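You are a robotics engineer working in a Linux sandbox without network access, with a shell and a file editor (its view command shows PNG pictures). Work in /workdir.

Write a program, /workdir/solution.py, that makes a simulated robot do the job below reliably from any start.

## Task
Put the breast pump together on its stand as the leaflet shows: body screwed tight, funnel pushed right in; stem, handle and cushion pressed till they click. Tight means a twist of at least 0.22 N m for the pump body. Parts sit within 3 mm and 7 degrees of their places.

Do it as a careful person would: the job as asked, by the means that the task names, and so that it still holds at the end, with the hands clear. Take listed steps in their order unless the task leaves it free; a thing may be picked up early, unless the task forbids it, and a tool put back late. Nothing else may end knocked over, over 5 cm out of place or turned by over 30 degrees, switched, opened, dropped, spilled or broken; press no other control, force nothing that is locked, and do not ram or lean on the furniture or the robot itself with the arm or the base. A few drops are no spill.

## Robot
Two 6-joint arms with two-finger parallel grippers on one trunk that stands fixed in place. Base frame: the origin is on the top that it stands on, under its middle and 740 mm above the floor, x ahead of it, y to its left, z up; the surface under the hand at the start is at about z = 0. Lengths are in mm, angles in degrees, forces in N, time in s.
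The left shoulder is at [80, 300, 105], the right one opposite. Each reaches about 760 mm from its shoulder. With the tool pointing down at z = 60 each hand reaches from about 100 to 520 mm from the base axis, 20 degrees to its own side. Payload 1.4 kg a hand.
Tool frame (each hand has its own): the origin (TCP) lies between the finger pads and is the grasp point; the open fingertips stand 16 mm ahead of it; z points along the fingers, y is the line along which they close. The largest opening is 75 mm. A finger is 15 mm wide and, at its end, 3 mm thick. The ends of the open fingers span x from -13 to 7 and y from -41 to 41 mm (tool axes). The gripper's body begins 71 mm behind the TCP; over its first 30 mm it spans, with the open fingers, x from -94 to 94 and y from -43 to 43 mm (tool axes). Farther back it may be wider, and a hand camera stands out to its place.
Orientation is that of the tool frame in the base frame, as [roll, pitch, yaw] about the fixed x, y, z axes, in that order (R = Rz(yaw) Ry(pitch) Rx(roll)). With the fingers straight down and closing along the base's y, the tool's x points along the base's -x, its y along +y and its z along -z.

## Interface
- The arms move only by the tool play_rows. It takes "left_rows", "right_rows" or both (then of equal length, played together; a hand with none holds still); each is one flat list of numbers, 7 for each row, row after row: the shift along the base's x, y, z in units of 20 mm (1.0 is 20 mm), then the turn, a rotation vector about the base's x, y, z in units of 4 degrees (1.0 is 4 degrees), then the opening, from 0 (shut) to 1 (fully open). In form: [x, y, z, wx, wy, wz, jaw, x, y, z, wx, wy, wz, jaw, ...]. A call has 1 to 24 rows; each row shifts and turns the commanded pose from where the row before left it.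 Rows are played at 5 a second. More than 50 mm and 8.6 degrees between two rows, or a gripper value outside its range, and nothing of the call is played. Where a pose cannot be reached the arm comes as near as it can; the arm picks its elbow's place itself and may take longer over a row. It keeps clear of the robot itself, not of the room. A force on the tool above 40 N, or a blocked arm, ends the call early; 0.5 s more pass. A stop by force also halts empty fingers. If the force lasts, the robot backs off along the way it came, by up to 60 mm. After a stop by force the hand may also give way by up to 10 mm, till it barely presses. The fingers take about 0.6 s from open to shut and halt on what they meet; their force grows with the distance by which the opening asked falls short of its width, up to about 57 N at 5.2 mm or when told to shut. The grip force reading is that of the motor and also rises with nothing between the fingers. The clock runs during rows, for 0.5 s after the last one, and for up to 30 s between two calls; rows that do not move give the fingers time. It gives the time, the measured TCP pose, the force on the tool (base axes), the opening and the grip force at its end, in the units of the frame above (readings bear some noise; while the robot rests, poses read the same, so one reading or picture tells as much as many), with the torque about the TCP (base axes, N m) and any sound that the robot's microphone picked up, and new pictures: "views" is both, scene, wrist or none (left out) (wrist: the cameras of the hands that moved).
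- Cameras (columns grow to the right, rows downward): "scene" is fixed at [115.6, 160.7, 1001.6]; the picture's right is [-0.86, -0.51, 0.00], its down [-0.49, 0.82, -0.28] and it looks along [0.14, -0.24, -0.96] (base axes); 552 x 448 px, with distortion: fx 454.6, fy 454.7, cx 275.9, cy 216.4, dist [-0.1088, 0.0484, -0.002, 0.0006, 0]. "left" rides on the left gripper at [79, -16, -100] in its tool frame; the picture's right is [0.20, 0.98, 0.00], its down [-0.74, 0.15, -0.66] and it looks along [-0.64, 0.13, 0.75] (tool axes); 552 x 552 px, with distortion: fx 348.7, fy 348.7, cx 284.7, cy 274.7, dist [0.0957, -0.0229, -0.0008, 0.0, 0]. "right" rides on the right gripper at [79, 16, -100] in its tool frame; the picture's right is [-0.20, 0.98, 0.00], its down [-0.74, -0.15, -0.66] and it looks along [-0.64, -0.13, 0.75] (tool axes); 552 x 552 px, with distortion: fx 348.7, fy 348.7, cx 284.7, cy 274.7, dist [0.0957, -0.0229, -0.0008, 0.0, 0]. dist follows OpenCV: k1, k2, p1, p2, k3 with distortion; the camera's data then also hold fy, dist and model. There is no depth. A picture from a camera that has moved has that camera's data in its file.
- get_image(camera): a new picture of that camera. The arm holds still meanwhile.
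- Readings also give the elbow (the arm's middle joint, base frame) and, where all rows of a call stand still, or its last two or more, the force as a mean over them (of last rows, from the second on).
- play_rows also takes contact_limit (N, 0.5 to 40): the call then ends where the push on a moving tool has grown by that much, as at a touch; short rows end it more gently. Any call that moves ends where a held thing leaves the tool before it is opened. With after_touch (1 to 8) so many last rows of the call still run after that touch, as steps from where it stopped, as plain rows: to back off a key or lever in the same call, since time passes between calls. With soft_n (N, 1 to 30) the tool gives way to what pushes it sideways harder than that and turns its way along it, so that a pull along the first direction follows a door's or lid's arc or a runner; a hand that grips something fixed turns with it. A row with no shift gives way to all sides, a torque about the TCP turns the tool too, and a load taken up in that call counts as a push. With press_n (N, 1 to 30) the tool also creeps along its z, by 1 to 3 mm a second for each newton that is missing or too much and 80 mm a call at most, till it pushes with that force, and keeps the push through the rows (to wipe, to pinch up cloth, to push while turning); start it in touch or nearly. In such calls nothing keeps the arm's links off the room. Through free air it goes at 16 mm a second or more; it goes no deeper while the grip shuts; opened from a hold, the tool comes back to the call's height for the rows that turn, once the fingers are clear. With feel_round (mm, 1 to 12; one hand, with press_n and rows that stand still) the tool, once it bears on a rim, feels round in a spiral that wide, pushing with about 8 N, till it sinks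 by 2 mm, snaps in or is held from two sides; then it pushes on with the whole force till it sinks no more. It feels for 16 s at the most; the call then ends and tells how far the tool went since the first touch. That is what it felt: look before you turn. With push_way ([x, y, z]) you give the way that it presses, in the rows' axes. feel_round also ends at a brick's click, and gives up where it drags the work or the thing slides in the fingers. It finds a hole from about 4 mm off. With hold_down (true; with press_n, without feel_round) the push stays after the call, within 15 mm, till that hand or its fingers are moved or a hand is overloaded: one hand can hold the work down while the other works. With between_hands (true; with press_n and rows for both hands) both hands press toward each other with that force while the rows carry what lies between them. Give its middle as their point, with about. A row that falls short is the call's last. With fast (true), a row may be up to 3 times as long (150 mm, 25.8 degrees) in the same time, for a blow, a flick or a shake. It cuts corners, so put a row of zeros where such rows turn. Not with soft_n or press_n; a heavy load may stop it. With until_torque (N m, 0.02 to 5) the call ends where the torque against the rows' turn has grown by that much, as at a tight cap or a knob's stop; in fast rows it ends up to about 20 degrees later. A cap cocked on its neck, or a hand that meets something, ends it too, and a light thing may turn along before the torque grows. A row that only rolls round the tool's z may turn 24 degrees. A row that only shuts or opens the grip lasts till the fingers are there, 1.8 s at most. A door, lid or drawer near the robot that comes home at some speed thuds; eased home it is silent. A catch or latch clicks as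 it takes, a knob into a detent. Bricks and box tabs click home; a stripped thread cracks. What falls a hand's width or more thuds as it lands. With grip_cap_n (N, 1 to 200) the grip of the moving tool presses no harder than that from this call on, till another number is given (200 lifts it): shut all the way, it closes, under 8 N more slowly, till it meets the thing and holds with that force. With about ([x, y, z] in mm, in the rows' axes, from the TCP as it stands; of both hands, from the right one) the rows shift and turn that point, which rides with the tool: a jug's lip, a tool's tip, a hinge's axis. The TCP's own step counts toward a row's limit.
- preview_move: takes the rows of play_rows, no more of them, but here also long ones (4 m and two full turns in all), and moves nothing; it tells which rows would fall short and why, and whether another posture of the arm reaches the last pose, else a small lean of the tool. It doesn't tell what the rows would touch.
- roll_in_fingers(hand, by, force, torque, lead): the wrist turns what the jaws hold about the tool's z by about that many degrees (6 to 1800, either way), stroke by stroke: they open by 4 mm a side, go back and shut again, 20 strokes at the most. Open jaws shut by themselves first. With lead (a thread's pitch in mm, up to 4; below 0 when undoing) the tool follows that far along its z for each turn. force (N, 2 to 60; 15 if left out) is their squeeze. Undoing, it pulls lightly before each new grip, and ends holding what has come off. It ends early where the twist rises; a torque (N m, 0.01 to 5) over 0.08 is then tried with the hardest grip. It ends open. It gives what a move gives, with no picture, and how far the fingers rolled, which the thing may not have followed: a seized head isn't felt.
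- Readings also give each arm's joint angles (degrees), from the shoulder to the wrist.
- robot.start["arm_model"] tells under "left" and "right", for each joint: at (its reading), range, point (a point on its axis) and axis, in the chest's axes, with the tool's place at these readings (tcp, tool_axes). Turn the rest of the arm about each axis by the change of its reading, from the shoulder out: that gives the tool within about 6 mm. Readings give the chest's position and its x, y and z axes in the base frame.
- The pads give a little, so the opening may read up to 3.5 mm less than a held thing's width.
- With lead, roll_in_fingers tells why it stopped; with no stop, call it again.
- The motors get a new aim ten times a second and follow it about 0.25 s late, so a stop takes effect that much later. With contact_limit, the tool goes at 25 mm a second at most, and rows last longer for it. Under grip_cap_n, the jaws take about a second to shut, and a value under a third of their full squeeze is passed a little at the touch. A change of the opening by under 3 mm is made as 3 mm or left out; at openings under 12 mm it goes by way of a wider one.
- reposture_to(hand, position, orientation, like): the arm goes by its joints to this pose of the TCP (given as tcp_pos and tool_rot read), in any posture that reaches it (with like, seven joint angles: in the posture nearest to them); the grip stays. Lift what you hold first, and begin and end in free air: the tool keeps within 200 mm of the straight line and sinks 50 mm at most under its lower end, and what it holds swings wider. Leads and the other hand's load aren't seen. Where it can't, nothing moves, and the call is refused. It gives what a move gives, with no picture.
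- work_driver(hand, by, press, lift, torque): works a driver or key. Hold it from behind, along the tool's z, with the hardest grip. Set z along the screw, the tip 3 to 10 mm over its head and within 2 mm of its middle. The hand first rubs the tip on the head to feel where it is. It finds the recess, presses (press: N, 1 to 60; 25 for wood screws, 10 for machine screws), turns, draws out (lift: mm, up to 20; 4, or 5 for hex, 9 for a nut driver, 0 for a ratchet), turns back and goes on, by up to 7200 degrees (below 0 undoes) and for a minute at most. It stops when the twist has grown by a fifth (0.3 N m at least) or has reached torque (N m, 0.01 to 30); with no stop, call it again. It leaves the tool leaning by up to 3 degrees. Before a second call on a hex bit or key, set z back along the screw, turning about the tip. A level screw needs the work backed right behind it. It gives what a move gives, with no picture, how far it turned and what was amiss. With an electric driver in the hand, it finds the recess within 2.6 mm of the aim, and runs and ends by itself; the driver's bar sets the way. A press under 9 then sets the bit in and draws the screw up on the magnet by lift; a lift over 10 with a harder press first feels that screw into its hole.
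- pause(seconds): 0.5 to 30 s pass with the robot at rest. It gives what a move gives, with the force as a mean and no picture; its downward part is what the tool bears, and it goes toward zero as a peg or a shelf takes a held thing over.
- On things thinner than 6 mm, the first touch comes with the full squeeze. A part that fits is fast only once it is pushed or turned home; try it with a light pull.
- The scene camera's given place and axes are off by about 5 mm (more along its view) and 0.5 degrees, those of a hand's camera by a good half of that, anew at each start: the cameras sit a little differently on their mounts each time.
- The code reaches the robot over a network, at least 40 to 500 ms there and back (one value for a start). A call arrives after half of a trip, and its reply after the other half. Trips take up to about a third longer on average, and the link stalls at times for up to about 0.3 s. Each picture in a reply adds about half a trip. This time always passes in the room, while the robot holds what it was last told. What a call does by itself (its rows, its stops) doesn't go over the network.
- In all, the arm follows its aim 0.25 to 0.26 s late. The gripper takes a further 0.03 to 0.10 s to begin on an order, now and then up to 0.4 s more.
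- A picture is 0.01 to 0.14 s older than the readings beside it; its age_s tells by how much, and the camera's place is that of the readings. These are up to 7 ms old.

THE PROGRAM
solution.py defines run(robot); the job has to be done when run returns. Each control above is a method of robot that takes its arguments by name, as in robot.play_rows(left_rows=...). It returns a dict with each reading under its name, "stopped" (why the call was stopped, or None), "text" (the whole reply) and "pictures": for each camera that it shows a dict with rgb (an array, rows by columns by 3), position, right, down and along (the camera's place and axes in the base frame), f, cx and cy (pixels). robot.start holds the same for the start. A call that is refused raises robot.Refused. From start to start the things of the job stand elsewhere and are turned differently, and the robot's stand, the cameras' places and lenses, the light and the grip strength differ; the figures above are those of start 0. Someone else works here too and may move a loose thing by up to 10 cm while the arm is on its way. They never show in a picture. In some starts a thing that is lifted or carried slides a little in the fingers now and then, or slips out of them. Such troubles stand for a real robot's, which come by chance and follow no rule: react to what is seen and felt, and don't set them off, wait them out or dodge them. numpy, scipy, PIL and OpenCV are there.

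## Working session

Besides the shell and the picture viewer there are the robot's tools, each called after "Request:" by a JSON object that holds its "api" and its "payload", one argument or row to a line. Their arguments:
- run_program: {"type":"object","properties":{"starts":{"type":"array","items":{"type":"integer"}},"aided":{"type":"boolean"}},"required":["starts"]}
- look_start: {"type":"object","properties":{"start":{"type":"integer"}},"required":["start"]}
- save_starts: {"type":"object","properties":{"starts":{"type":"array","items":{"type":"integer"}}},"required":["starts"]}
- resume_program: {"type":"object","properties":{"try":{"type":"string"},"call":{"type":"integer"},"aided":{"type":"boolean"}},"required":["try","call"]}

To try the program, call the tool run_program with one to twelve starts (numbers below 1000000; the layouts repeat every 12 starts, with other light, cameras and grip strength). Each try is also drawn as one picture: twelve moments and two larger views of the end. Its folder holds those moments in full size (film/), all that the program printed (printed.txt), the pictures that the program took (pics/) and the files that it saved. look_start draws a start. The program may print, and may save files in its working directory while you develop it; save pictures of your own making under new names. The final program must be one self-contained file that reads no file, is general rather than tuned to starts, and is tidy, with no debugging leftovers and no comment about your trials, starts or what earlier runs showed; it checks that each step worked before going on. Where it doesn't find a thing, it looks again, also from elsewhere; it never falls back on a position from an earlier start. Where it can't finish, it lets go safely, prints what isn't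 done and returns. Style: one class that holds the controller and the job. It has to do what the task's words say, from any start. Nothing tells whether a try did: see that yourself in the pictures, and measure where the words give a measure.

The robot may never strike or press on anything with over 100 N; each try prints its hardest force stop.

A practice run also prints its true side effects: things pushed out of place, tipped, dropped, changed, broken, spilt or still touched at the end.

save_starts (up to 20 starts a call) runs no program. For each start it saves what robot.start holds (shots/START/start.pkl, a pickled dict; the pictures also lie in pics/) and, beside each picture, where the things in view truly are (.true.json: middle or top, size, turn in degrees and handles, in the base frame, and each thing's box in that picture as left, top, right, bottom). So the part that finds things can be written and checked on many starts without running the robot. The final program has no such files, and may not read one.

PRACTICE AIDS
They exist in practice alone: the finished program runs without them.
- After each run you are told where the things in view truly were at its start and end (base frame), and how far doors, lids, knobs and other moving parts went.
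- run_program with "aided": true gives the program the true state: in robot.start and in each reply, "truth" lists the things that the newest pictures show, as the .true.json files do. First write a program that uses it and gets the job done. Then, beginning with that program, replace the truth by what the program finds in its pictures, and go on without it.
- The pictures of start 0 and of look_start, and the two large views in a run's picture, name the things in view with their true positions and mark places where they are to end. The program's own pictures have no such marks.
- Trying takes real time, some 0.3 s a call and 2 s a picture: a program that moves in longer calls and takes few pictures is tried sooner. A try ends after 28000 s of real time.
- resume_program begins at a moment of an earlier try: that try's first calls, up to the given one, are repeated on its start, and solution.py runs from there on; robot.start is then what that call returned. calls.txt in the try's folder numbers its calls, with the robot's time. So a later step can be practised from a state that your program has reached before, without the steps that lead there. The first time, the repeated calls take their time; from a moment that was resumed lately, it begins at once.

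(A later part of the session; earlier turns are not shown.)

```bash
cd /workdir; wc src/*.py; cat src/a_geometry.py src/b_shapes.py src/c_things.py
```

```text
  228  1186  8128 src/a_geometry.py
  153  1004  7295 src/b_shapes.py
  135  1205  8675 src/c_things.py
  196  1369 10359 src/d_pictures.py
  396  2424 20713 src/e_core.py
  175  1137  9885 src/f_search.py
  542  3092 28956 src/g_job.py
 1825 11417 94011 total
"""Puts a manual breast pump together on its stand, with two arms and three cameras.

The outlines of simple part models are fitted to the pictures. One Kalman filter turns these fits
into the places of the parts and the true places of the hands, and every move is planned from it.
Lengths are in mm, angles in degrees, poses are 4 x 4 matrices.
"""
from copy import copy, deepcopy
from functools import partial
from types import SimpleNamespace as Record

import cv2
import numpy as np
from numpy.linalg import norm
from scipy.spatial import ConvexHull
from scipy.spatial.distance import cdist
from scipy.spatial.transform import Rotation

# ---------------------------------------------------------------- poses

EYE = np.eye(4)
UP = np.array([0.0, 0.0, 1.0])


def turn(axis, angle):
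    a = np.radians(np.asarray(angle, float))
    T = np.tile(EYE, a.shape + (1, 1))
    i, j = (axis + 1) % 3, (axis + 2) % 3
    T[..., i, i] = T[..., j, j] = np.cos(a)
    T[..., j, i], T[..., i, j] = np.sin(a), -np.sin(a)
    return T


def rx(angle):
    return turn(0, angle)


def ry(angle):
    return turn(1, angle)


def rz(angle):
    return turn(2, angle)


def shift(p):
    p = np.asarray(p, float)
    T = np.tile(EYE, p.shape[:-1] + (1, 1))
    T[..., :3, 3] = p
    return T


def rise(height):
    return shift(np.multiply.outer(height, UP))


def inv(T):
    U = shift(-np.einsum('...ji,...j->...i', T[..., :3, :3], T[..., :3, 3]))
    U[..., :3, :3] = T[..., :3, :3].swapaxes(-1, -2)
    return U


def apply(T, points):
    points = np.asarray(points, float)
    moved_points = points @ T[..., :3, :3].swapaxes(-1, -2)
    return moved_points + (T[..., :3, 3] if points.ndim == 1 else T[..., None, :3, 3])


def unit(v):
    return v / (norm(v, axis=-1, keepdims=True) + 1e-12)


def wrap(angle):
    return (angle + 180.0) % 360.0 - 180.0


def heading(v):
    return np.degrees(np.arctan2(v[..., 1], v[..., 0]))


def angle_between(a, b):
    return np.degrees(np.arccos(np.clip((unit(a) * unit(b)).sum(-1), -1, 1)))


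def to_pose(x):
    """The pose given by a rotation vector and a shift."""
    x = np.asarray(x, float)
    T = shift(x[..., 3:])
    T[..., :3, :3] = Rotation.from_rotvec(x[..., :3], degrees=True).as_matrix()
    return T


def to_vector(T):
    return np.concatenate([Rotation.from_matrix(T[..., :3, :3]).as_rotvec(degrees=True), T[..., :3, 3]], -1)


def adjoint(T):
    """Carries a small turn and shift from the frame T into the frame that T is given in."""
    R = T[:3, :3]
    return np.block([[R, np.zeros((3, 3))], [np.radians(np.cross(T[:3, 3], R.T).T), R]])


def scatter(spread, about=EYE):
    """Covariance of a turn and shift that have these deviations in the frame about."""
    A = adjoint(about) * np.asarray(spread, float)
    return A @ A.T


def between(A, B, step, angle):
    """Poses on the straight way from A, which is left out, to B."""
    x = to_vector(inv(A) @ B)
    n = int(max(1, np.ceil(norm(x[3:]) / step), np.ceil(norm(x[:3]) / angle)))
    return A @ to_pose(np.arange(1, n + 1)[:, None] / n * x)


def spun(T, angle, axis_frame):
    """T turned about the z axis of another frame."""
    return axis_frame @ rz(angle) @ inv(axis_frame) @ T


# ---------------------------------------------------------------- arms

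SIDE = {'left': 1.0, 'right': -1.0}
OTHER = {'left': 'right', 'right': 'left'}
SHOULDER = {hand: np.array([60.0, 300.0 * side, 105.0]) for hand, side in SIDE.items()}
JOINT_LOW = np.array([-100.0, -60.0, 25.0, -88.0, 2.0, -118.0])
JOINT_HIGH = np.array([100.0, 118.0, 175.0, 88.0, 178.0, 118.0])
STIFFNESS = np.radians([360.0, 360.0, 360.0, 19.0, 19.0, 19.0])  # N m per degree
FULL_GAP = 75.0


def chain(hand, q):
    """Frames of the six links and the tool."""
    s, q = SIDE[hand], np.moveaxis(q, -1, 0)
    steps = (shift(SHOULDER[hand]) @ rz(-s * q[0]), shift((20, 0, 0)) @ ry(q[1]), rise(264) @ ry(q[2] - 90),
             shift((245, 0, 60)) @ ry(q[3]), shift((74, 0, 0)) @ rz(s * (q[4] - 90)), rx(-s * q[5]),
             shift((166.3, 0, -44)) @ ry(90))
    frames = [steps[0]]
    for step in steps[1:]:
        frames.append(frames[-1] @ step)
    return np.stack(frames, -3)


def joint_axes(hand, links):
    """The turn and shift that a degree of each joint gives, as columns."""
    s = SIDE[hand]
    axes = np.stack([sign * links[..., k, :3, axis]
                     for k, (axis, sign) in enumerate(zip((2, 1, 1, 1, 2, 0), (-s, 1, 1, 1, s, -s)))], -2)
    return np.concatenate([axes, np.radians(np.cross(links[..., :6, :3, 3], axes))], -1).swapaxes(-1, -2)


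def joint_give(hand, q, force):
    """How far beyond q the soft joints have to aim for the fingertips to exert this force."""
    links = chain(hand, q)
    moment = np.cross(apply(links[..., 6, :, :], 8 * UP), force)
    load = np.concatenate([moment, np.degrees(force) + 0 * moment], -1) / 1000
    return np.einsum('...i,...ij->...j', load, joint_axes(hand, links)) / STIFFNESS


def joint_angles(hand, T):
    """Joint angles that give these tool poses; NaN where they are too far away."""
    s = SIDE[hand]
    wrist = apply(T, (-44, 0, -166.3)) - SHOULDER[hand]
    yaw = heading(wrist)
    M = rz(-yaw) @ T @ ry(-90)
    pitch = np.arctan2(-M[..., 2, 0], M[..., 0, 0])
    swing = np.degrees(np.arcsin(np.clip(M[..., 1, 0], -1, 1)))
    N = rz(-swing) @ ry(-np.degrees(pitch)) @ M
    roll = np.degrees(np.arctan2(N[..., 2, 1], N[..., 1, 1]))
    u = norm(wrist[..., :2], axis=-1) - 20 - 74 * np.cos(pitch)
    v = wrist[..., 2] + 74 * np.sin(pitch)
    upper, fore = 264.0, np.hypot(245, 60)
    cosine = (u * u + v * v - upper ** 2 - fore ** 2) / (2 * upper * fore)
    bend = np.arccos(np.where(np.abs(cosine) < 1, cosine, np.nan))
    lift = np.degrees(np.arctan2(u, v) - np.arctan2(fore * np.sin(bend), upper + fore * np.cos(bend)))
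    elbow = np.degrees(bend + np.arctan2(60, 245))
    return np.stack([-s * yaw, lift, elbow, np.degrees(pitch) - lift - elbow + 90, 90 + s * swing, -s * roll], -1)


def leeway(q):
    """Degrees that are left before the nearest joint limit."""
    return np.nan_to_num(np.minimum(q - JOINT_LOW, JOINT_HIGH - q).min(-1), nan=-99.0)


def aimed(azimuth, tilt):
    """The tool, leaning from straight down toward an azimuth, with its fingers closing level."""
    return rz(azimuth) @ ry(180 - np.asarray(tilt, float))


def camera_mount(hand):
    s = SIDE[hand]
    axes = np.array([[0.2033 * s, 0.9791, -0.0012 * s], [-0.7393, 0.1528 * s, -0.6558], [-0.6419, 0.1342 * s, 0.7549]])
    return to_pose(np.r_[Rotation.from_matrix(axes.T).as_rotvec(degrees=True), 78.5, -16.4 * s, -99.55])


# Sections of a finger: place along the tool's z, front and back along its x, thickness.
FINGER = np.array([(-50, 6.25, -60, 21.1), (-11.3, 6.3, -30, 6.5), (6.5, 6.1, -14.5, 4.22), (15.5, 6.4, -4.1, 2.76)])


def pad_flare(z):
    return 0.042 * (16 - z) - 0.15


def finger_balls():
    balls = []
    for z in (14.2, 11, 7.5, 4, 0, -4, -8, -12, -17, -23, -30, -39, -50, -60):
        front, back, thick = (np.interp(z, FINGER[:, 0], FINGER[:, k]) for k in (1, 2, 3))
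        r = thick / 2
        for x in np.linspace(front - r, back + r, int((front - back - thick) / max(1.5 * r, 3.5)) + 2):
            balls.append((x, pad_flare(z) + r, z, r))
    return np.array(balls)


FINGER_BALLS = finger_balls()
PALM_BALLS = np.array([(x, y, -82, 22) for x in (-70, -42, -14) for y in (-26, 0, 26)] + [(-44, 0, -115, 36)]
                      + [(-85, y, -70, 10.5) for y in np.linspace(-36, 36, 7)])
CAMERA_BALLS = np.array([(83, 17, -105, 19), (62, 12, -112, 12), (40, 8, -112, 12), (18, 4, -112, 12)], float)
LINK_BALLS = {1: [(0, 0, z, 45) for z in np.linspace(0, 264, 6)],
              2: [(10, 0, 35, 48)] + [(x, 0, 60, 38) for x in np.linspace(50, 245, 6)],
              3: [(37, 0, 0, 38), (74, 0, 45, 38)],
              4: [(0, 0, 0, 38)]}


def hand_balls(hand, gap):
    """Balls (x, y, z, radius) that fill the hand, in the tool's frame; the camera's come last."""
    finger = FINGER_BALLS + (0, gap / 2, 0, 0)
    return np.r_[finger, finger * (1, -1, 1, 1), PALM_BALLS, CAMERA_BALLS * (1, -SIDE[hand], 1, 1)]


# ---------------------------------------------------------------- shapes
# A shape is a set of edges (ends a and b, normals n1 and n2 of the faces beside them) and of solids.

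FIELD_PAD, FIELD_SCALE = 70, 4


def lathe(profile, n=60):
    """The shape of a closed, anticlockwise (radius, height) profile turned about z."""
    p = np.array(profile, float)
    following = np.roll(p, -1, 0)
    face = (p[:, 0] > 0) | (following[:, 0] > 0)
    normal = unit((following - p)[:, ::-1] * (1, -1))
    before = np.roll(normal, 1, 0)
    t, half = np.arange(n) * 2 * np.pi / n, np.pi / n

    def ring(rows, a):
        return np.stack([rows[:, :1] * np.cos(a), rows[:, :1] * np.sin(a), rows[:, 1:] + 0 * a], -1).reshape(-1, 3)

    corner, wall = p[:, 0] > 0, face & (np.abs(normal[:, 0]) > 0.02)
    mask = np.zeros(((p.max(0)[::-1] + (2 * FIELD_PAD, FIELD_PAD)) * FIELD_SCALE).astype(int), np.uint8)
    cv2.fillPoly(mask, [np.round((p + (0, FIELD_PAD)) * FIELD_SCALE).astype(np.int32)], 1)
    field = (cv2.distanceTransform(1 - mask, cv2.DIST_L2, 0) - cv2.distanceTransform(mask, cv2.DIST_L2, 0)) / FIELD_SCALE
    a = np.r_[ring(p[corner], t - half), ring(p[wall], t)]
    return Record(a=a, b=np.r_[ring(p[corner], t + half), ring(following[wall], t)],
                  n1=np.r_[ring(before[corner], t), ring(normal[wall], t - half)],
                  n2=np.r_[ring(normal[corner], t), ring(normal[wall], t + half)],
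                  sharp=np.r_[np.repeat((normal * before).sum(1)[corner] < 0.85, n), np.zeros(wall.sum() * n, bool)],
                  solids=[(EYE, Record(walls=np.c_[p, following][face], field=field, low=a.min(0), high=a.max(0)))])


def hull(points):
    points = np.array(points, float)
    mesh, rows = ConvexHull(points), {}
    for f, (corners, neighbours) in enumerate(zip(mesh.simplices, mesh.neighbors)):
        for k, g in enumerate(neighbours):
            n1, n2 = mesh.equations[f, :3], mesh.equations[g, :3]
            if g > f and n1 @ n2 < 0.9999:
                i, j = sorted((corners[k - 1], corners[k - 2]))
                rows[i, j] = points[i], points[j], n1, n2
    a, b, n1, n2 = np.array([rows[key] for key in sorted(rows)]).transpose(1, 0, 2)
    solid = Record(planes=np.unique(mesh.equations.round(6), axis=0), low=points.min(0), high=points.max(0))
    return Record(a=a, b=b, n1=n1, n2=n2, sharp=(n1 * n2).sum(1) < 0.85, solids=[(EYE, solid)])


def prism(section, half_width):
    return hull([(x, s * half_width, z) for x, z in section for s in (-1, 1)])


def box(x0, x1, half_width, z0, z1):
    return prism([(x0, z0), (x1, z0), (x1, z1), (x0, z1)], half_width)


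def bar(start, end, thickness, half_width):
    start, end = np.array(start, float), np.array(end, float)
    side = unit(end - start)[::-1] * (-1, 1) * thickness / 2
    return prism([start - side, end - side, end + side, start + side], half_width)


def moved(shape, T):
    back = np.linalg.inv(T[:3, :3])
    return Record(a=apply(T, shape.a), b=apply(T, shape.b), n1=unit(shape.n1 @ back), n2=unit(shape.n2 @ back), sharp=shape.sharp,
                  solids=[(T @ frame, solid) for frame, solid in shape.solids])


EDGE_FIELDS = ('a', 'b', 'n1', 'n2', 'sharp')


def union(*shapes):
    edges = {key: np.concatenate([getattr(s, key) for s in shapes]) for key in EDGE_FIELDS}
    return Record(solids=[solid for s in shapes for solid in s.solids], **edges)


def with_edges(shape, keep):
    return Record(solids=shape.solids, **{key: getattr(shape, key)[keep] for key in EDGE_FIELDS})


def unseen(shape):
    """A shape that takes up room but has no edges to look for."""
    return with_edges(shape, slice(0))


def jaws(gap):
    sections = [[(x, gap / 2 + pad_flare(z) + y, z) for x in (front, back) for y in (0, thick)] for z, front, back, thick in FINGER]
    finger = union(*[hull(a + b) for a, b in zip(sections, sections[1:])])
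    finger.sharp[:] = False
    finger = with_edges(finger, (finger.a[:, 2] != finger.b[:, 2]) | (finger.a[:, 2] > 15))
    return union(finger, moved(finger, np.diag([1.0, -1, 1, 1])))


def skin(shape, pitch=7.0):
    """Points spread over the edges of a shape."""
    points = np.concatenate([shape.a + (shape.b - shape.a) * s for s in np.linspace(0, 1, 9)])
    return points[np.unique(np.round(points / pitch), axis=0, return_index=True)[1]]


def distance(solids, points):
    """Signed distance from each point to the nearest solid, up to FIELD_PAD."""
    best = np.full(len(points), float(FIELD_PAD))
    for frame, solid in solids:
        centre, size = apply(frame, (solid.low + solid.high) / 2), np.abs(frame[:3, :3]) @ (solid.high - solid.low) / 2
        near = np.arange(len(points))
        for k in (1, 0, 2):
            near = near[np.abs(points[near, k] - centre[k]) < size[k] + FIELD_PAD - 1]
        p = apply(inv(frame), points[near])
        if hasattr(solid, 'planes'):
            d = (p @ solid.planes[:, :3].T + solid.planes[:, 3]).max(1)
        else:
            rows, columns = solid.field.shape
            d = solid.field[np.clip((p[:, 2] + FIELD_PAD) * FIELD_SCALE + 0.5, 0, rows - 1).astype(int),
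                            np.minimum(np.hypot(p[:, 0], p[:, 1]) * FIELD_SCALE + 0.5, columns - 1).astype(int)]
        best[near] = np.minimum(best[near], d)
    return best


def hidden_by_balls(balls, eye, points):
    way = points - eye
    length, to = norm(way, axis=1), balls[:, :3] - eye
    along = np.clip(way @ to.T / length[:, None], 0, length[:, None])
    return ((to * to).sum(1) - 2 * along * (way @ to.T) / length[:, None] + along ** 2 < balls[:, 3] ** 2)


def hidden(solids, eye, points):
    """Which points lie behind a solid as seen from the eye."""
    covered = np.zeros(len(points), bool)
    if not solids:
        return covered
    bounds = np.array([np.r_[apply(frame, (s.low + s.high) / 2), norm(s.high - s.low) / 2] for frame, s in solids])
    for (frame, solid), near in zip(solids, hidden_by_balls(bounds, eye, points).T):
        near = np.flatnonzero(near & ~covered)
        if not len(near):
            continue
        back = np.linalg.inv(frame[:3, :3])
        o, d = back @ (eye - frame[:3, 3]), (points[near] - eye) @ back.T
        with np.errstate(all='ignore'):
            if hasattr(solid, 'planes'):
                rate = d @ solid.planes[:, :3].T
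                t = -(solid.planes[:, :3] @ o + solid.planes[:, 3]) / rate
                covered[near] = np.where(rate < 0, t, 0).max(1) < np.where(rate >= 0, t, 1).min(1).clip(max=1)
                continue
            r0, z0, r1, z1 = solid.walls.T
            dr, dz = r1 - r0, z1 - z0
            u, v = r0 * dz + dr * (o[2] - z0), dr * d[:, 2:]
            a = dz * dz * (d[:, :2] ** 2).sum(1)[:, None] - v * v
            b = dz * dz * (d[:, :2] @ o[:2])[:, None] - u * v
            root = np.sqrt(np.where(dz == 0, 0, b * b - a * (dz * dz * (o[:2] @ o[:2]) - u * u)))
            for t in ((-b - root) / a, (-b + root) / a):
                r, z = np.hypot(o[0] + t * d[:, :1], o[1] + t * d[:, 1:2]) - r0, o[2] + t * d[:, 2:] - z0
                s = (r * dr + z * dz) / (dr * dr + dz * dz)
                on_wall = (s >= 0) & (s <= 1) & (np.abs(r * dz - z * dr) < 0.05 * np.hypot(dr, dz))
                covered[near] |= (on_wall & (t > 0) & (t < 1)).any(1)
    return covered


# ---------------------------------------------------------------- the things of the job

PORT = rise(39.9) @ ry(-54.8)
TRAY_FLOOR = 4.0
THREAD, TWIST, TIGHT = 830, 20, 0.36


def cup(outer, inner, height):
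    return unseen(lathe([(inner, TRAY_FLOOR), (outer, TRAY_FLOOR), (outer, height), (inner, height)], 30))


def tray(*fixtures):
    rims = [moved(box(depth - 3, depth, width - 12, 0, 11), rz(angle))
            for angle, depth, width in ((0, 100, 110), (90, 110, 100), (180, 100, 110), (270, 110, 100))]
    corners = [unseen(moved(box(-7, 7, 7, 0, 11), shift((x, y, 0)))) for x in (-92, 92) for y in (-102, 102)]
    return union(unseen(box(-97, 97, 107, 0, TRAY_FLOOR)), *rims, *corners,
                 *[moved(shape, shift((x, y, 0))) for x, y, shape in fixtures])


def above(shape, height):
    """The shape without its edges up to this height, which its shadow blurs."""
    return with_edges(shape, np.maximum(shape.a[:, 2], shape.b[:, 2]) > height)


SHAPES = {
    'stand': above(lathe([(0, 0), (46, 0), (46, 2.5), (44.5, 6.2), (31.6, 11.1), (29.2, 24), (26.4, 24), (26.4, 4.2), (0, 4.2)]), 1),
    'bottle': lathe([(0, 0), (21.5, 0), (25, 2.9), (25, 69.6), (23, 81), (15.9, 81.4), (15.9, 96), (13.4, 96), (13.4, 80), (0, 80)]),
    'valve': union(lathe([(0, 15), (9.2, 15), (12.9, 17.6), (12.9, 24.1), (16.5, 24.1), (16.5, 26.1), (8.1, 26.1),
                          (8.1, 35.8), (6.9, 37), (3.9, 37), (3.9, 26.1), (0, 26.1)]),
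                   unseen(lathe([(0, 0), (4.5, 0), (8.9, 15), (0, 15)]))),
    'body': union(lathe([(0, 16), (17.2, 16), (17.2, 0), (21.6, 0), (21.6, 13.4), (13.5, 28.6), (13.5, 63.9), (24.8, 76.1),
                         (24.8, 86.1), (21.6, 86.1), (21.6, 93), (20.6, 94), (17.2, 94), (17.2, 76.5), (0, 76.5)]),
                  moved(lathe([(0, 8.5), (14.7, 8.5), (14.7, 53.2), (11.8, 53.2), (11.8, 24), (0, 24)]), PORT),
                  box(20, 29.5, 5.5, 72.6, 85)),
    'diaphragm': lathe([(0, 0), (13.5, 0), (16.9, 4), (16.9, 16.5), (20.5, 16.5), (20.5, 18.5), (6.4, 18.5), (6.4, 28.8),
                        (5.3, 30), (0, 30)]),
    'stem': lathe([(0, 12), (6.7, 12), (6.7, 0), (9.5, 0), (9.5, 15.5), (4, 18.5), (4, 27.6), (6.1, 28.8), (6.1, 31.8),
                   (5.2, 33), (0, 33)]),
    'handle': union(lathe([(21.8, 0), (24.5, 0), (24.5, 10.7), (22.3, 16.6), (19.5, 19.8), (12.4, 21.8), (9.9, 21.8), (9.9, 19),
                           (21.8, 9)]),
                    bar((22.5, 12.1), (43.5, 5), 6.3, 9), bar((41.5, 7.9), (58.8, -22.4), 5.7, 9),
                    bar((58.8, -22.4), (65.9, -80.7), 5.7, 9)),
    'funnel': lathe([(8.2, 0), (10.7, 0), (10.7, 25.5), (13.2, 25.5), (13.2, 47.6), (29.8, 67.1), (29.8, 70), (26.8, 70),
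                     (10.6, 47.5), (10.6, 27.4), (8.2, 27.4)]),
    'cushion': lathe([(8, 0), (10, 0), (27.5, 21.1), (29.5, 21.1), (29.5, 27.4), (29.2, 29), (24.5, 29), (8, 3)]),
    'grey tray': tray((2, -51, cup(16, 12, 31)), (-34, 45, cup(7.2, 0, 18))),
    'blue tray': tray((-52, 5, cup(14.3, 11.5, 18.5)), (-2, 68, cup(7.7, 0, 106)), (50, -8, cup(7.2, 0, 16))),
    'leaflet': moved(union(prism([(-95, 1), (-92, 0), (60, 260), (57, 261)], 210),
                           unseen(prism([(-90, 0), (96, 0), (60, 255)], 200))), rz(90)),
}
SKINS = {name: skin(shape) for name, shape in SHAPES.items()}


def attitude(name, turned=EYE, yaws=(0,), tilt=1.0):
    """A way in which a thing may rest on the table, with the yaws that look different and how sure its pose is."""
    pose = rise(max(0, -apply(turned, SKINS[name])[:, 2].min())) @ turned
    return Record(pose=pose, yaws=np.array(yaws), odds=1 if turned is EYE else 0.92, spread=(tilt, tilt, 10, 15, 15, 1 + tilt / 4))


ROUND = range(0, 360, 20)
# For each thing, groups of attitudes, the likelier ones first.
ATTITUDES = {name: [[attitude(name)]] for name in SHAPES}
ATTITUDES['leaflet'] = [[attitude('leaflet', yaws=range(-110, -69, 5))]]
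ATTITUDES['body'] = [[attitude('body', yaws=ROUND)]]
ATTITUDES['handle'] = [[attitude('handle', yaws=ROUND)]]
ATTITUDES['valve'] = [[attitude('valve')] + [attitude('valve', ry(tilt), yaws=range(0, 360, 30), tilt=10) for tilt in (30, 62)]]
ATTITUDES['cushion'].append([attitude('cushion', ry(tilt), yaws=ROUND, tilt=10) for tilt in (20, 47)])
TRAYS = {'grey tray': {'bottle': (60, 55, 4), 'body': (-34, 45, 4)},
         'blue tray': {'funnel': (-52, 5, 4), 'handle': (-2.5, 68, 86), 'cushion': (50, -8, 4), 'stem': (5, -72, 4)}}
ATTITUDES.update({name: [[attitude(name, yaws=range(0, 90, 5))]] for name in TRAYS})
ON_TRAY = scatter((0.5, 0.5, 4, 2, 2, 0.7))
TABLE = np.stack(np.meshgrid(np.arange(40, 600, 8), np.arange(-620, 640, 8), 0.0), -1).reshape(-1, 3)
FAR_SIDE = np.stack(np.meshgrid(np.arange(440, 720, 20), np.arange(-360, 420, 20), 0.0), -1).reshape(-1, 3)
LOOKOUTS = np.array([(x, y, 0.0) for x in (280, 130, 420) for y in (300, -280, 20, 520, -500)])
LEAST_MERIT = {'grey tray': 0.28, 'blue tray': 0.28, 'leaflet': 0.7, 'valve': 0.53}
TABLE_TINT = np.array([-0.05, -0.07], np.float32)
TINTS = {'stand': (0.15, 0.31), 'handle': (0.15, 0.31), 'valve': (0.09, -0.56), 'diaphragm': (-0.22, 0), 'cushion': (0.28, 0.04),
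         'blue tray': (-0.15, 0.12)}


def part(on, seat, depth, lift, bands, squeeze=200, shut=0.0, keyed=False, push=0.0, short=0.0):
    return Record(**locals())


# For each part, in the leaflet's order: what it goes on, its pose there, how deep it goes in, how far it is lifted at
# first, and the round bands it may be held by (radius, lowest height for the fingers, place on the pads, best lean of
# the tool, room beside the open fingers); then the squeeze that a soft part bears, the push that it may need, and how far short it is first set down.
PARTS = {
    'bottle': part('stand', rise(5), 19, 40, [(25, 45, 3, 30, 13)], squeeze=15),
    'valve': part('bottle', rise(71.9), 24, 20, [(8.1, 29, 10, 7, 5.5)], squeeze=10),
    'body': part('bottle', rise(84), 13, 35, [(24.8, 72, 7, 35, 13)], push=10, short=6),
    'diaphragm': part('body', rise(77.8), 16.5, 20, [(6.4, 20, 10, 25, 13)], squeeze=10),
    'stem': part('diaphragm', rise(18), 12, 25, [(9.5, 3, 9, 25, 13)], push=26, short=1.5),
    'handle': part('body', rise(86.1), 12, 25, [(24.5, 1, 9, 25, 13)], keyed=True, push=26, short=1.5),
    'funnel': part('body', PORT @ rise(27.8), 26, 20, [(29.8, 60, 8, 0, 13)], push=26, short=18),
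    'cushion': part('funnel', rise(49.5), 13, 20, [(29.5, 20.5, 10, 0, 13)], squeeze=15, shut=55.0, short=1),
}
SPINS = np.arange(0, 360, 10)
FORCES = (4, 4, 4, 8, 12, 16, 19, 22, 24, 26, 28, 30, 32, 34)


def grips_of(name, bands, leans=range(-42, 85, 7)):
    """Tool poses in a part's frame, a row for each band and lean and a column for each spin, with their costs."""
    rows = []
    for radius, lowest, pad, best, play in bands:
        middle = (np.interp(pad, FINGER[:, 0], FINGER[:, 1]) + np.interp(pad, FINGER[:, 0], FINGER[:, 2])) / 2
        opening = min(FULL_GAP, 2 * (radius + play))
        for lean in leans:
            T = aimed(0, lean) @ shift((-middle, 0, -pad))
            T = rz(SPINS) @ rise(lowest - apply(T, [(6.4, 0, 15.5), (-4.1, 0, 15.5), (-14.5, 0, 6.5)])[:, 2].min()) @ T
            room = np.full(len(SPINS), np.inf)
            for gap, height in [(2 * radius + 2, 0), (2 * radius + 2, -2)] + [(opening, h) for h in (0, 8, 16)]:
                balls = np.r_[hand_balls('left', gap), CAMERA_BALLS]
                d = distance(SHAPES[name].solids, apply(rise(height * (height > 0 or name == 'body')) @ T, balls[:, :3]).reshape(-1, 3))
                room = np.minimum(room, (d.reshape(len(SPINS), -1) - balls[:, 3]).min(1))
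            if room.max() > 0:
                rows.append((T, np.where(room > 0, ((lean - best) / 25) ** 2 if best is not None else 0, np.inf), [2 * radius], [opening]))
    poses, costs, widths, openings = (np.array(column) for column in zip(*rows))
    return Record(pose=poses, cost=costs, width=widths, opening=openings)


GRIPS = {name: grips_of(name, part.bands) for name, part in PARTS.items()}
SIDE_HOLD = grips_of('bottle', [(25, 62, 12, None, 13)], (-74, -70, -65, -60, 65, 70, 74))

# Half-open fingertips inside the cushion's cone, which centres them.
POKE_LEANS = np.arange(0, 43, 7)[:, None]
POKE = Record(pose=rz(SPINS) @ shift((-3.9, 0, 16)) @ aimed(0, POKE_LEANS) @ shift((-4.9, 0, -14.2)),
              cost=((POKE_LEANS - 14) / 25) ** 2, width=33.0 + 0 * POKE_LEANS, opening=33.0 + 0 * POKE_LEANS)
NUDGES = shift([(0, 0, 0), (0, 0, 0), (1.2, 0, 0), (-1.2, 0, 0), (0, 1.2, 0), (0, -1.2, 0)])
TRIES = 4


def brace(way):
    """The force on the cap that balances a newton pushed into the port this way."""
    return way * (-0.68, -0.68, 0.6)
```

```bash
cd /workdir; cat src/d_pictures.py
```

```text
# ---------------------------------------------------------------- pictures

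REACHES = (5, 3.5, 2.5, 1.8, 1.5)
GOOD_FIT, SURE_FIT = 0.4, 0.48


def make_view(picture):
    image = cv2.GaussianBlur(np.asarray(picture['rgb'], np.float32), (0, 0), 0.7)
    grey = image.mean(2)
    channels = np.dstack([grey, 1.2 * (image[..., 0] - image[..., 1]), 1.2 * (image[..., 2] - grey)])
    return Record(image=image, size=np.array(grey.shape[::-1]),
                  gx=cv2.Scharr(channels, -1, 1, 0) / 32, gy=cv2.Scharr(channels, -1, 0, 1) / 32,
                  focal=np.array([picture['f'], picture.get('fy', picture['f'])]),
                  centre=np.array([picture['cx'], picture['cy']]), lens=np.array(picture.get('dist', np.zeros(5)), float))


def project(view, points):
    x = np.clip(points[..., :2] / np.maximum(points[..., 2:], 1.0), -1.3, 1.3)
    r2 = (x * x).sum(-1, keepdims=True)
    k1, k2, p1, p2, k3 = view.lens
    x = x * (1 + r2 * (k1 + r2 * (k2 + r2 * k3))) + 2 * x[..., :1] * x[..., 1:] * (p1, p2) + (r2 + 2 * x * x) * (p2, p1)
    return x * view.focal + view.centre


def rays(view, pixels):
    K = np.r_[np.c_[np.diag(view.focal), view.centre], [UP]]
    x = cv2.undistortPoints(np.asarray(pixels, float).reshape(-1, 1, 2), K, view.lens).reshape(-1, 2)
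    return np.c_[x, np.ones(len(x))]


def in_picture(view, points):
    pixels = project(view, points)
    return (pixels > 3).all(-1) & (pixels < view.size - 4).all(-1) & (points[..., 2] > 15)


def sample(image, pixels):
    flat = np.asarray(pixels, np.float32).reshape(-1, 2)
    grid = np.r_[flat, np.zeros((256 - len(flat) % 256, 2), np.float32)].reshape(-1, 256, 2)
    values = cv2.remap(image, grid, None, cv2.INTER_LINEAR)
    return values.reshape((-1,) + image.shape[2:])[:len(flat)].reshape(pixels.shape[:-1] + image.shape[2:])


def outline(view, shape, C, cover, step=2.5):
    """Points on the edges that show of a shape at the pose C in the camera's frame."""
    eye = inv(C)[:3, 3]
    to_eye = eye - (shape.a + shape.b) / 2
    front1, front2 = (shape.n1 * to_eye).sum(1) > 0, (shape.n2 * to_eye).sum(1) > 0
    edges = np.flatnonzero((front1 != front2) | (shape.sharp & front1))
    span = project(view, apply(C, shape.b[edges])) - project(view, apply(C, shape.a[edges]))
    length = norm(span, axis=1)
    count = np.clip(np.round(length / step), 1, 60).astype(int)
    k = np.repeat(np.arange(len(edges)), count)
    e, share = edges[k], (np.arange(len(k)) - (np.cumsum(count) - count)[k] + 0.5) / count[k]
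    local = shape.a[e] + (shape.b[e] - shape.a[e]) * share[:, None]
    lifted = local + 0.35 * unit(shape.n1[e] + shape.n2[e])
    points, free = apply(C, local), ~hidden(shape.solids, eye, lifted)
    pixels = project(view, points)
    tangent = unit(project(view, apply(C, local + 0.1 * unit(shape.b[e] - shape.a[e]))) - pixels)
    weight = np.minimum(length / count, 2 * step)[k] / step * np.where(front1 != front2, 1.0, 0.5)[e]
    keep = np.flatnonzero(free & in_picture(view, points))
    keep = keep[~hidden_by_balls(cover.balls, np.zeros(3), points[keep]).any(1)]
    keep = keep[~hidden(cover.solids, np.zeros(3), apply(C, lifted[keep]))]
    return Record(local=local[keep], points=points[keep], pixels=pixels[keep], normal=tangent[keep, ::-1] * (1, -1),
                  weight=weight[keep], shown=weight[keep].sum() / max(weight[free].sum(), 1e-6))


def edge_strength(gx, gy, nx, ny):
    return np.maximum(norm(gx * nx + gy * ny, axis=-1) - 0.8 * norm(gx * ny - gy * nx, axis=-1), 0)


def nearest_edges(view, line, reach):
    """Offset along each normal to the likeliest edge in the picture, and how clear that edge is."""
    offsets = np.arange(-np.ceil(reach) - 1, np.ceil(reach) + 1.1, 0.5)
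    n = line.normal[:, None]
    pixels = line.pixels[:, None] + offsets[:, None] * n
    g = edge_strength(sample(view.gx, pixels), sample(view.gy, pixels), n[..., :1], n[..., 1:])
    inner = g[:, 1:-1]
    merit = ((inner >= g[:, :-2]) & (inner > g[:, 2:])) * inner / (inner + 6) * np.exp(-(offsets[1:-1] / reach) ** 2)
    k = merit.argmax(1)
    i = np.arange(len(k))
    left, peak, right = g[i, np.maximum(k - 1, 0)], g[i, k + 1], g[i, np.minimum(k + 3, len(offsets) - 1)]
    fine = np.clip(0.5 * (left - right) / np.minimum(left - 2 * peak + right, -1e-6), -0.5, 0.5)
    return offsets[k + 1] + fine, (merit[i, k] > 0) * peak ** 2 / (peak ** 2 + 9)


def edge_motion(view, line, C):
    """How far each outline point moves along its normal with a turn and shift of the shape."""
    rates = (project(view, line.points[:, None] + 0.1 * np.eye(3)) - line.pixels[:, None]) / 0.1
    g = (rates * line.normal[:, None]).sum(2) @ C[:3, :3]
    return np.c_[np.radians(np.cross(line.local, g)), g]


def refine(view, shape, C, expected, spread, cover, reaches=REACHES):
    """Pulls a pose onto the picture's edges; expected and its covariance spread hold what they leave open."""
    firmness = np.linalg.inv(spread + 1e-4 * np.eye(6))
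    for reach in reaches:
        line = outline(view, shape, C, cover)
        if len(line.weight) < 12:
            return Record(pose=C, quality=0.0, shown=0.0)
        offsets, clear = nearest_edges(view, line, reach)
        J = edge_motion(view, line, C)
        x, pull = np.zeros(6), firmness @ to_vector(inv(C) @ expected)
        for _ in range(4):
            w = 0.25 * line.weight * clear / (1 + ((offsets - J @ x) / (0.35 * reach)) ** 2) ** 2
            information = J.T @ (J * w[:, None])
            x = np.linalg.solve(information + firmness, J.T @ (w * offsets) + pull)
        C = C @ to_pose(x)
    quality = (line.weight * clear * np.exp(-((offsets - J @ x) ** 2))).sum() / line.weight.sum()
    return Record(pose=C, information=information, quality=quality, shown=line.shown)


def edge_maps(view):
    """For eight directions, how near each pixel is to an edge across that direction."""
    if not hasattr(view, 'maps'):
        angles = np.arange(8, dtype=np.float32) * np.pi / 8
        strengths = [edge_strength(view.gx, view.gy, np.cos(a), np.sin(a)) for a in angles]
        view.maps = [np.pad(cv2.GaussianBlur(cv2.dilate(g / (g + 5), np.ones((3, 3), np.uint8)), (0, 0), 1.0),
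                            300, constant_values=0.15) for g in strengths]
    return view.maps


def slide(view, shape, C, span, cover, depths=(0.94, 1.0, 1.06), keep=3):
    """Scores and poses at which the outline, shifted by up to span pixels, meets edges best."""
    line = outline(view, shape, C, cover, step=4)
    if len(line.weight) < 8:
        return []
    span, maps, found = int(min(span, 200)), edge_maps(view), []
    middle = line.points.mean(0)
    anchor = project(view, middle)
    bins = np.round(heading(line.normal) / 22.5).astype(int) % 8
    for depth in depths:
        score = np.zeros((2 * span + 1, 2 * span + 1), np.float32)
        corners = np.round(anchor + (line.pixels - anchor) / depth).astype(int) + 300 - span
        for (x, y), k, w in zip(corners, bins, (line.weight / line.weight.sum()).astype(np.float32)):
            score += w * maps[k][y:y + 2 * span + 1, x:x + 2 * span + 1]
        ys, xs = np.nonzero(score == cv2.dilate(score, np.ones((7, 7), np.uint8)))
        found += [(score[ys[i], xs[i]], xs[i] - span, ys[i] - span, depth) for i in np.argsort(-score[ys, xs])[:keep]]
    return [(score, shift(rays(view, anchor + (dx, dy))[0] * middle[2] * depth - middle) @ C)
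            for score, dx, dy, depth in sorted(found, reverse=True)[:keep]]


def softened(information, noise):
    """The information that is left when this noise is added to a measurement."""
    return np.linalg.solve(np.eye(6) + information @ noise, information)



def silhouette(view, shape, C, points):
    """Pixels spread over and round a shape, and which of them it covers."""
    corners = project(view, apply(C, points))
    low, high = corners.min(0), corners.max(0)
    pixels = np.linspace(-0.25, 1.25, 24)[np.indices((24, 24)).reshape(2, -1).T] * (high - low) + low
    pixels = pixels[((pixels > 0) & (pixels < view.size - 1)).all(1)]
    return pixels, hidden([(C @ frame, solid) for frame, solid in shape.solids], np.zeros(3), 3000 * rays(view, pixels))


def white_balance(view, table):
    """Gives the view its tints (red and blue against green, 0 for white) and shades, by the table at these points."""
    level = np.log(view.image + 10)
    tint = level[..., ::2] - level[..., 1:2]
    known = sample(np.dstack([tint, level[..., 1]]), project(view, table[in_picture(view, table)]))
    known = known[known[:, 2] > np.percentile(known[:, 2], 90) - 0.8]
    known = np.median(known[known[:, :2].sum(1) <= np.percentile(known[:, :2].sum(1), 40)], 0)
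    view.tint, view.shade, view.likeness = tint - known[:2] + TABLE_TINT, level[..., 1] - known[2], {}


def likeness(view, name):
    """How much each pixel has the colour of a thing."""
    if name not in view.likeness:
        if name in TINTS:
            red, blue = unit(np.array(TINTS[name]))
            along, across = view.tint @ (red, blue), view.tint @ (-blue, red)
            match = np.clip(4 * along / norm(TINTS[name]) - 1, 0, 1) * np.exp(-(across / (0.04 + 0.3 * np.abs(along))) ** 2)
        else:
            match = np.clip((view.tint.sum(2) + 0.095) / 0.04, 0, 1) * np.clip((0.2 - norm(view.tint, axis=2)) / 0.05, 0, 1)
        view.likeness[name] = (match * np.clip((view.shade + 1.8) / 0.4, 0, 1)).astype(np.float32)
    return view.likeness[name]


def coloured_spots(view, name, W, places, radius):
    """Those of the places, spaced apart, round which the picture has a thing's colour; W leads into the camera's frame."""
    places = places[in_picture(view, apply(W, places))]
    points = apply(W, places)
    ring = rz(np.arange(0, 360, 45))[:, :2, 0]
    pixels = project(view, points)[:, None] + np.r_[0.4 * ring, ring, 2.6 * ring] * radius * view.focal[0] / points[:, None, 2:]
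    free = sample(view.bare, pixels)
    match = sample(likeness(view, name), pixels) * free
    inside = match[:, :16].sum(1) / np.maximum(free[:, :16].sum(1), 9)
    score, spots = np.where(inside > 0.4, inside - 0.4 * match[:, 16:].mean(1), 0), []
    while len(spots) < (10 if name in TINTS or name in TRAYS else 30) and score.max(initial=0) > 0:
        spots.append(places[score.argmax()])
        score[norm(places - spots[-1], axis=1) < radius + 10] = 0
    return spots
```

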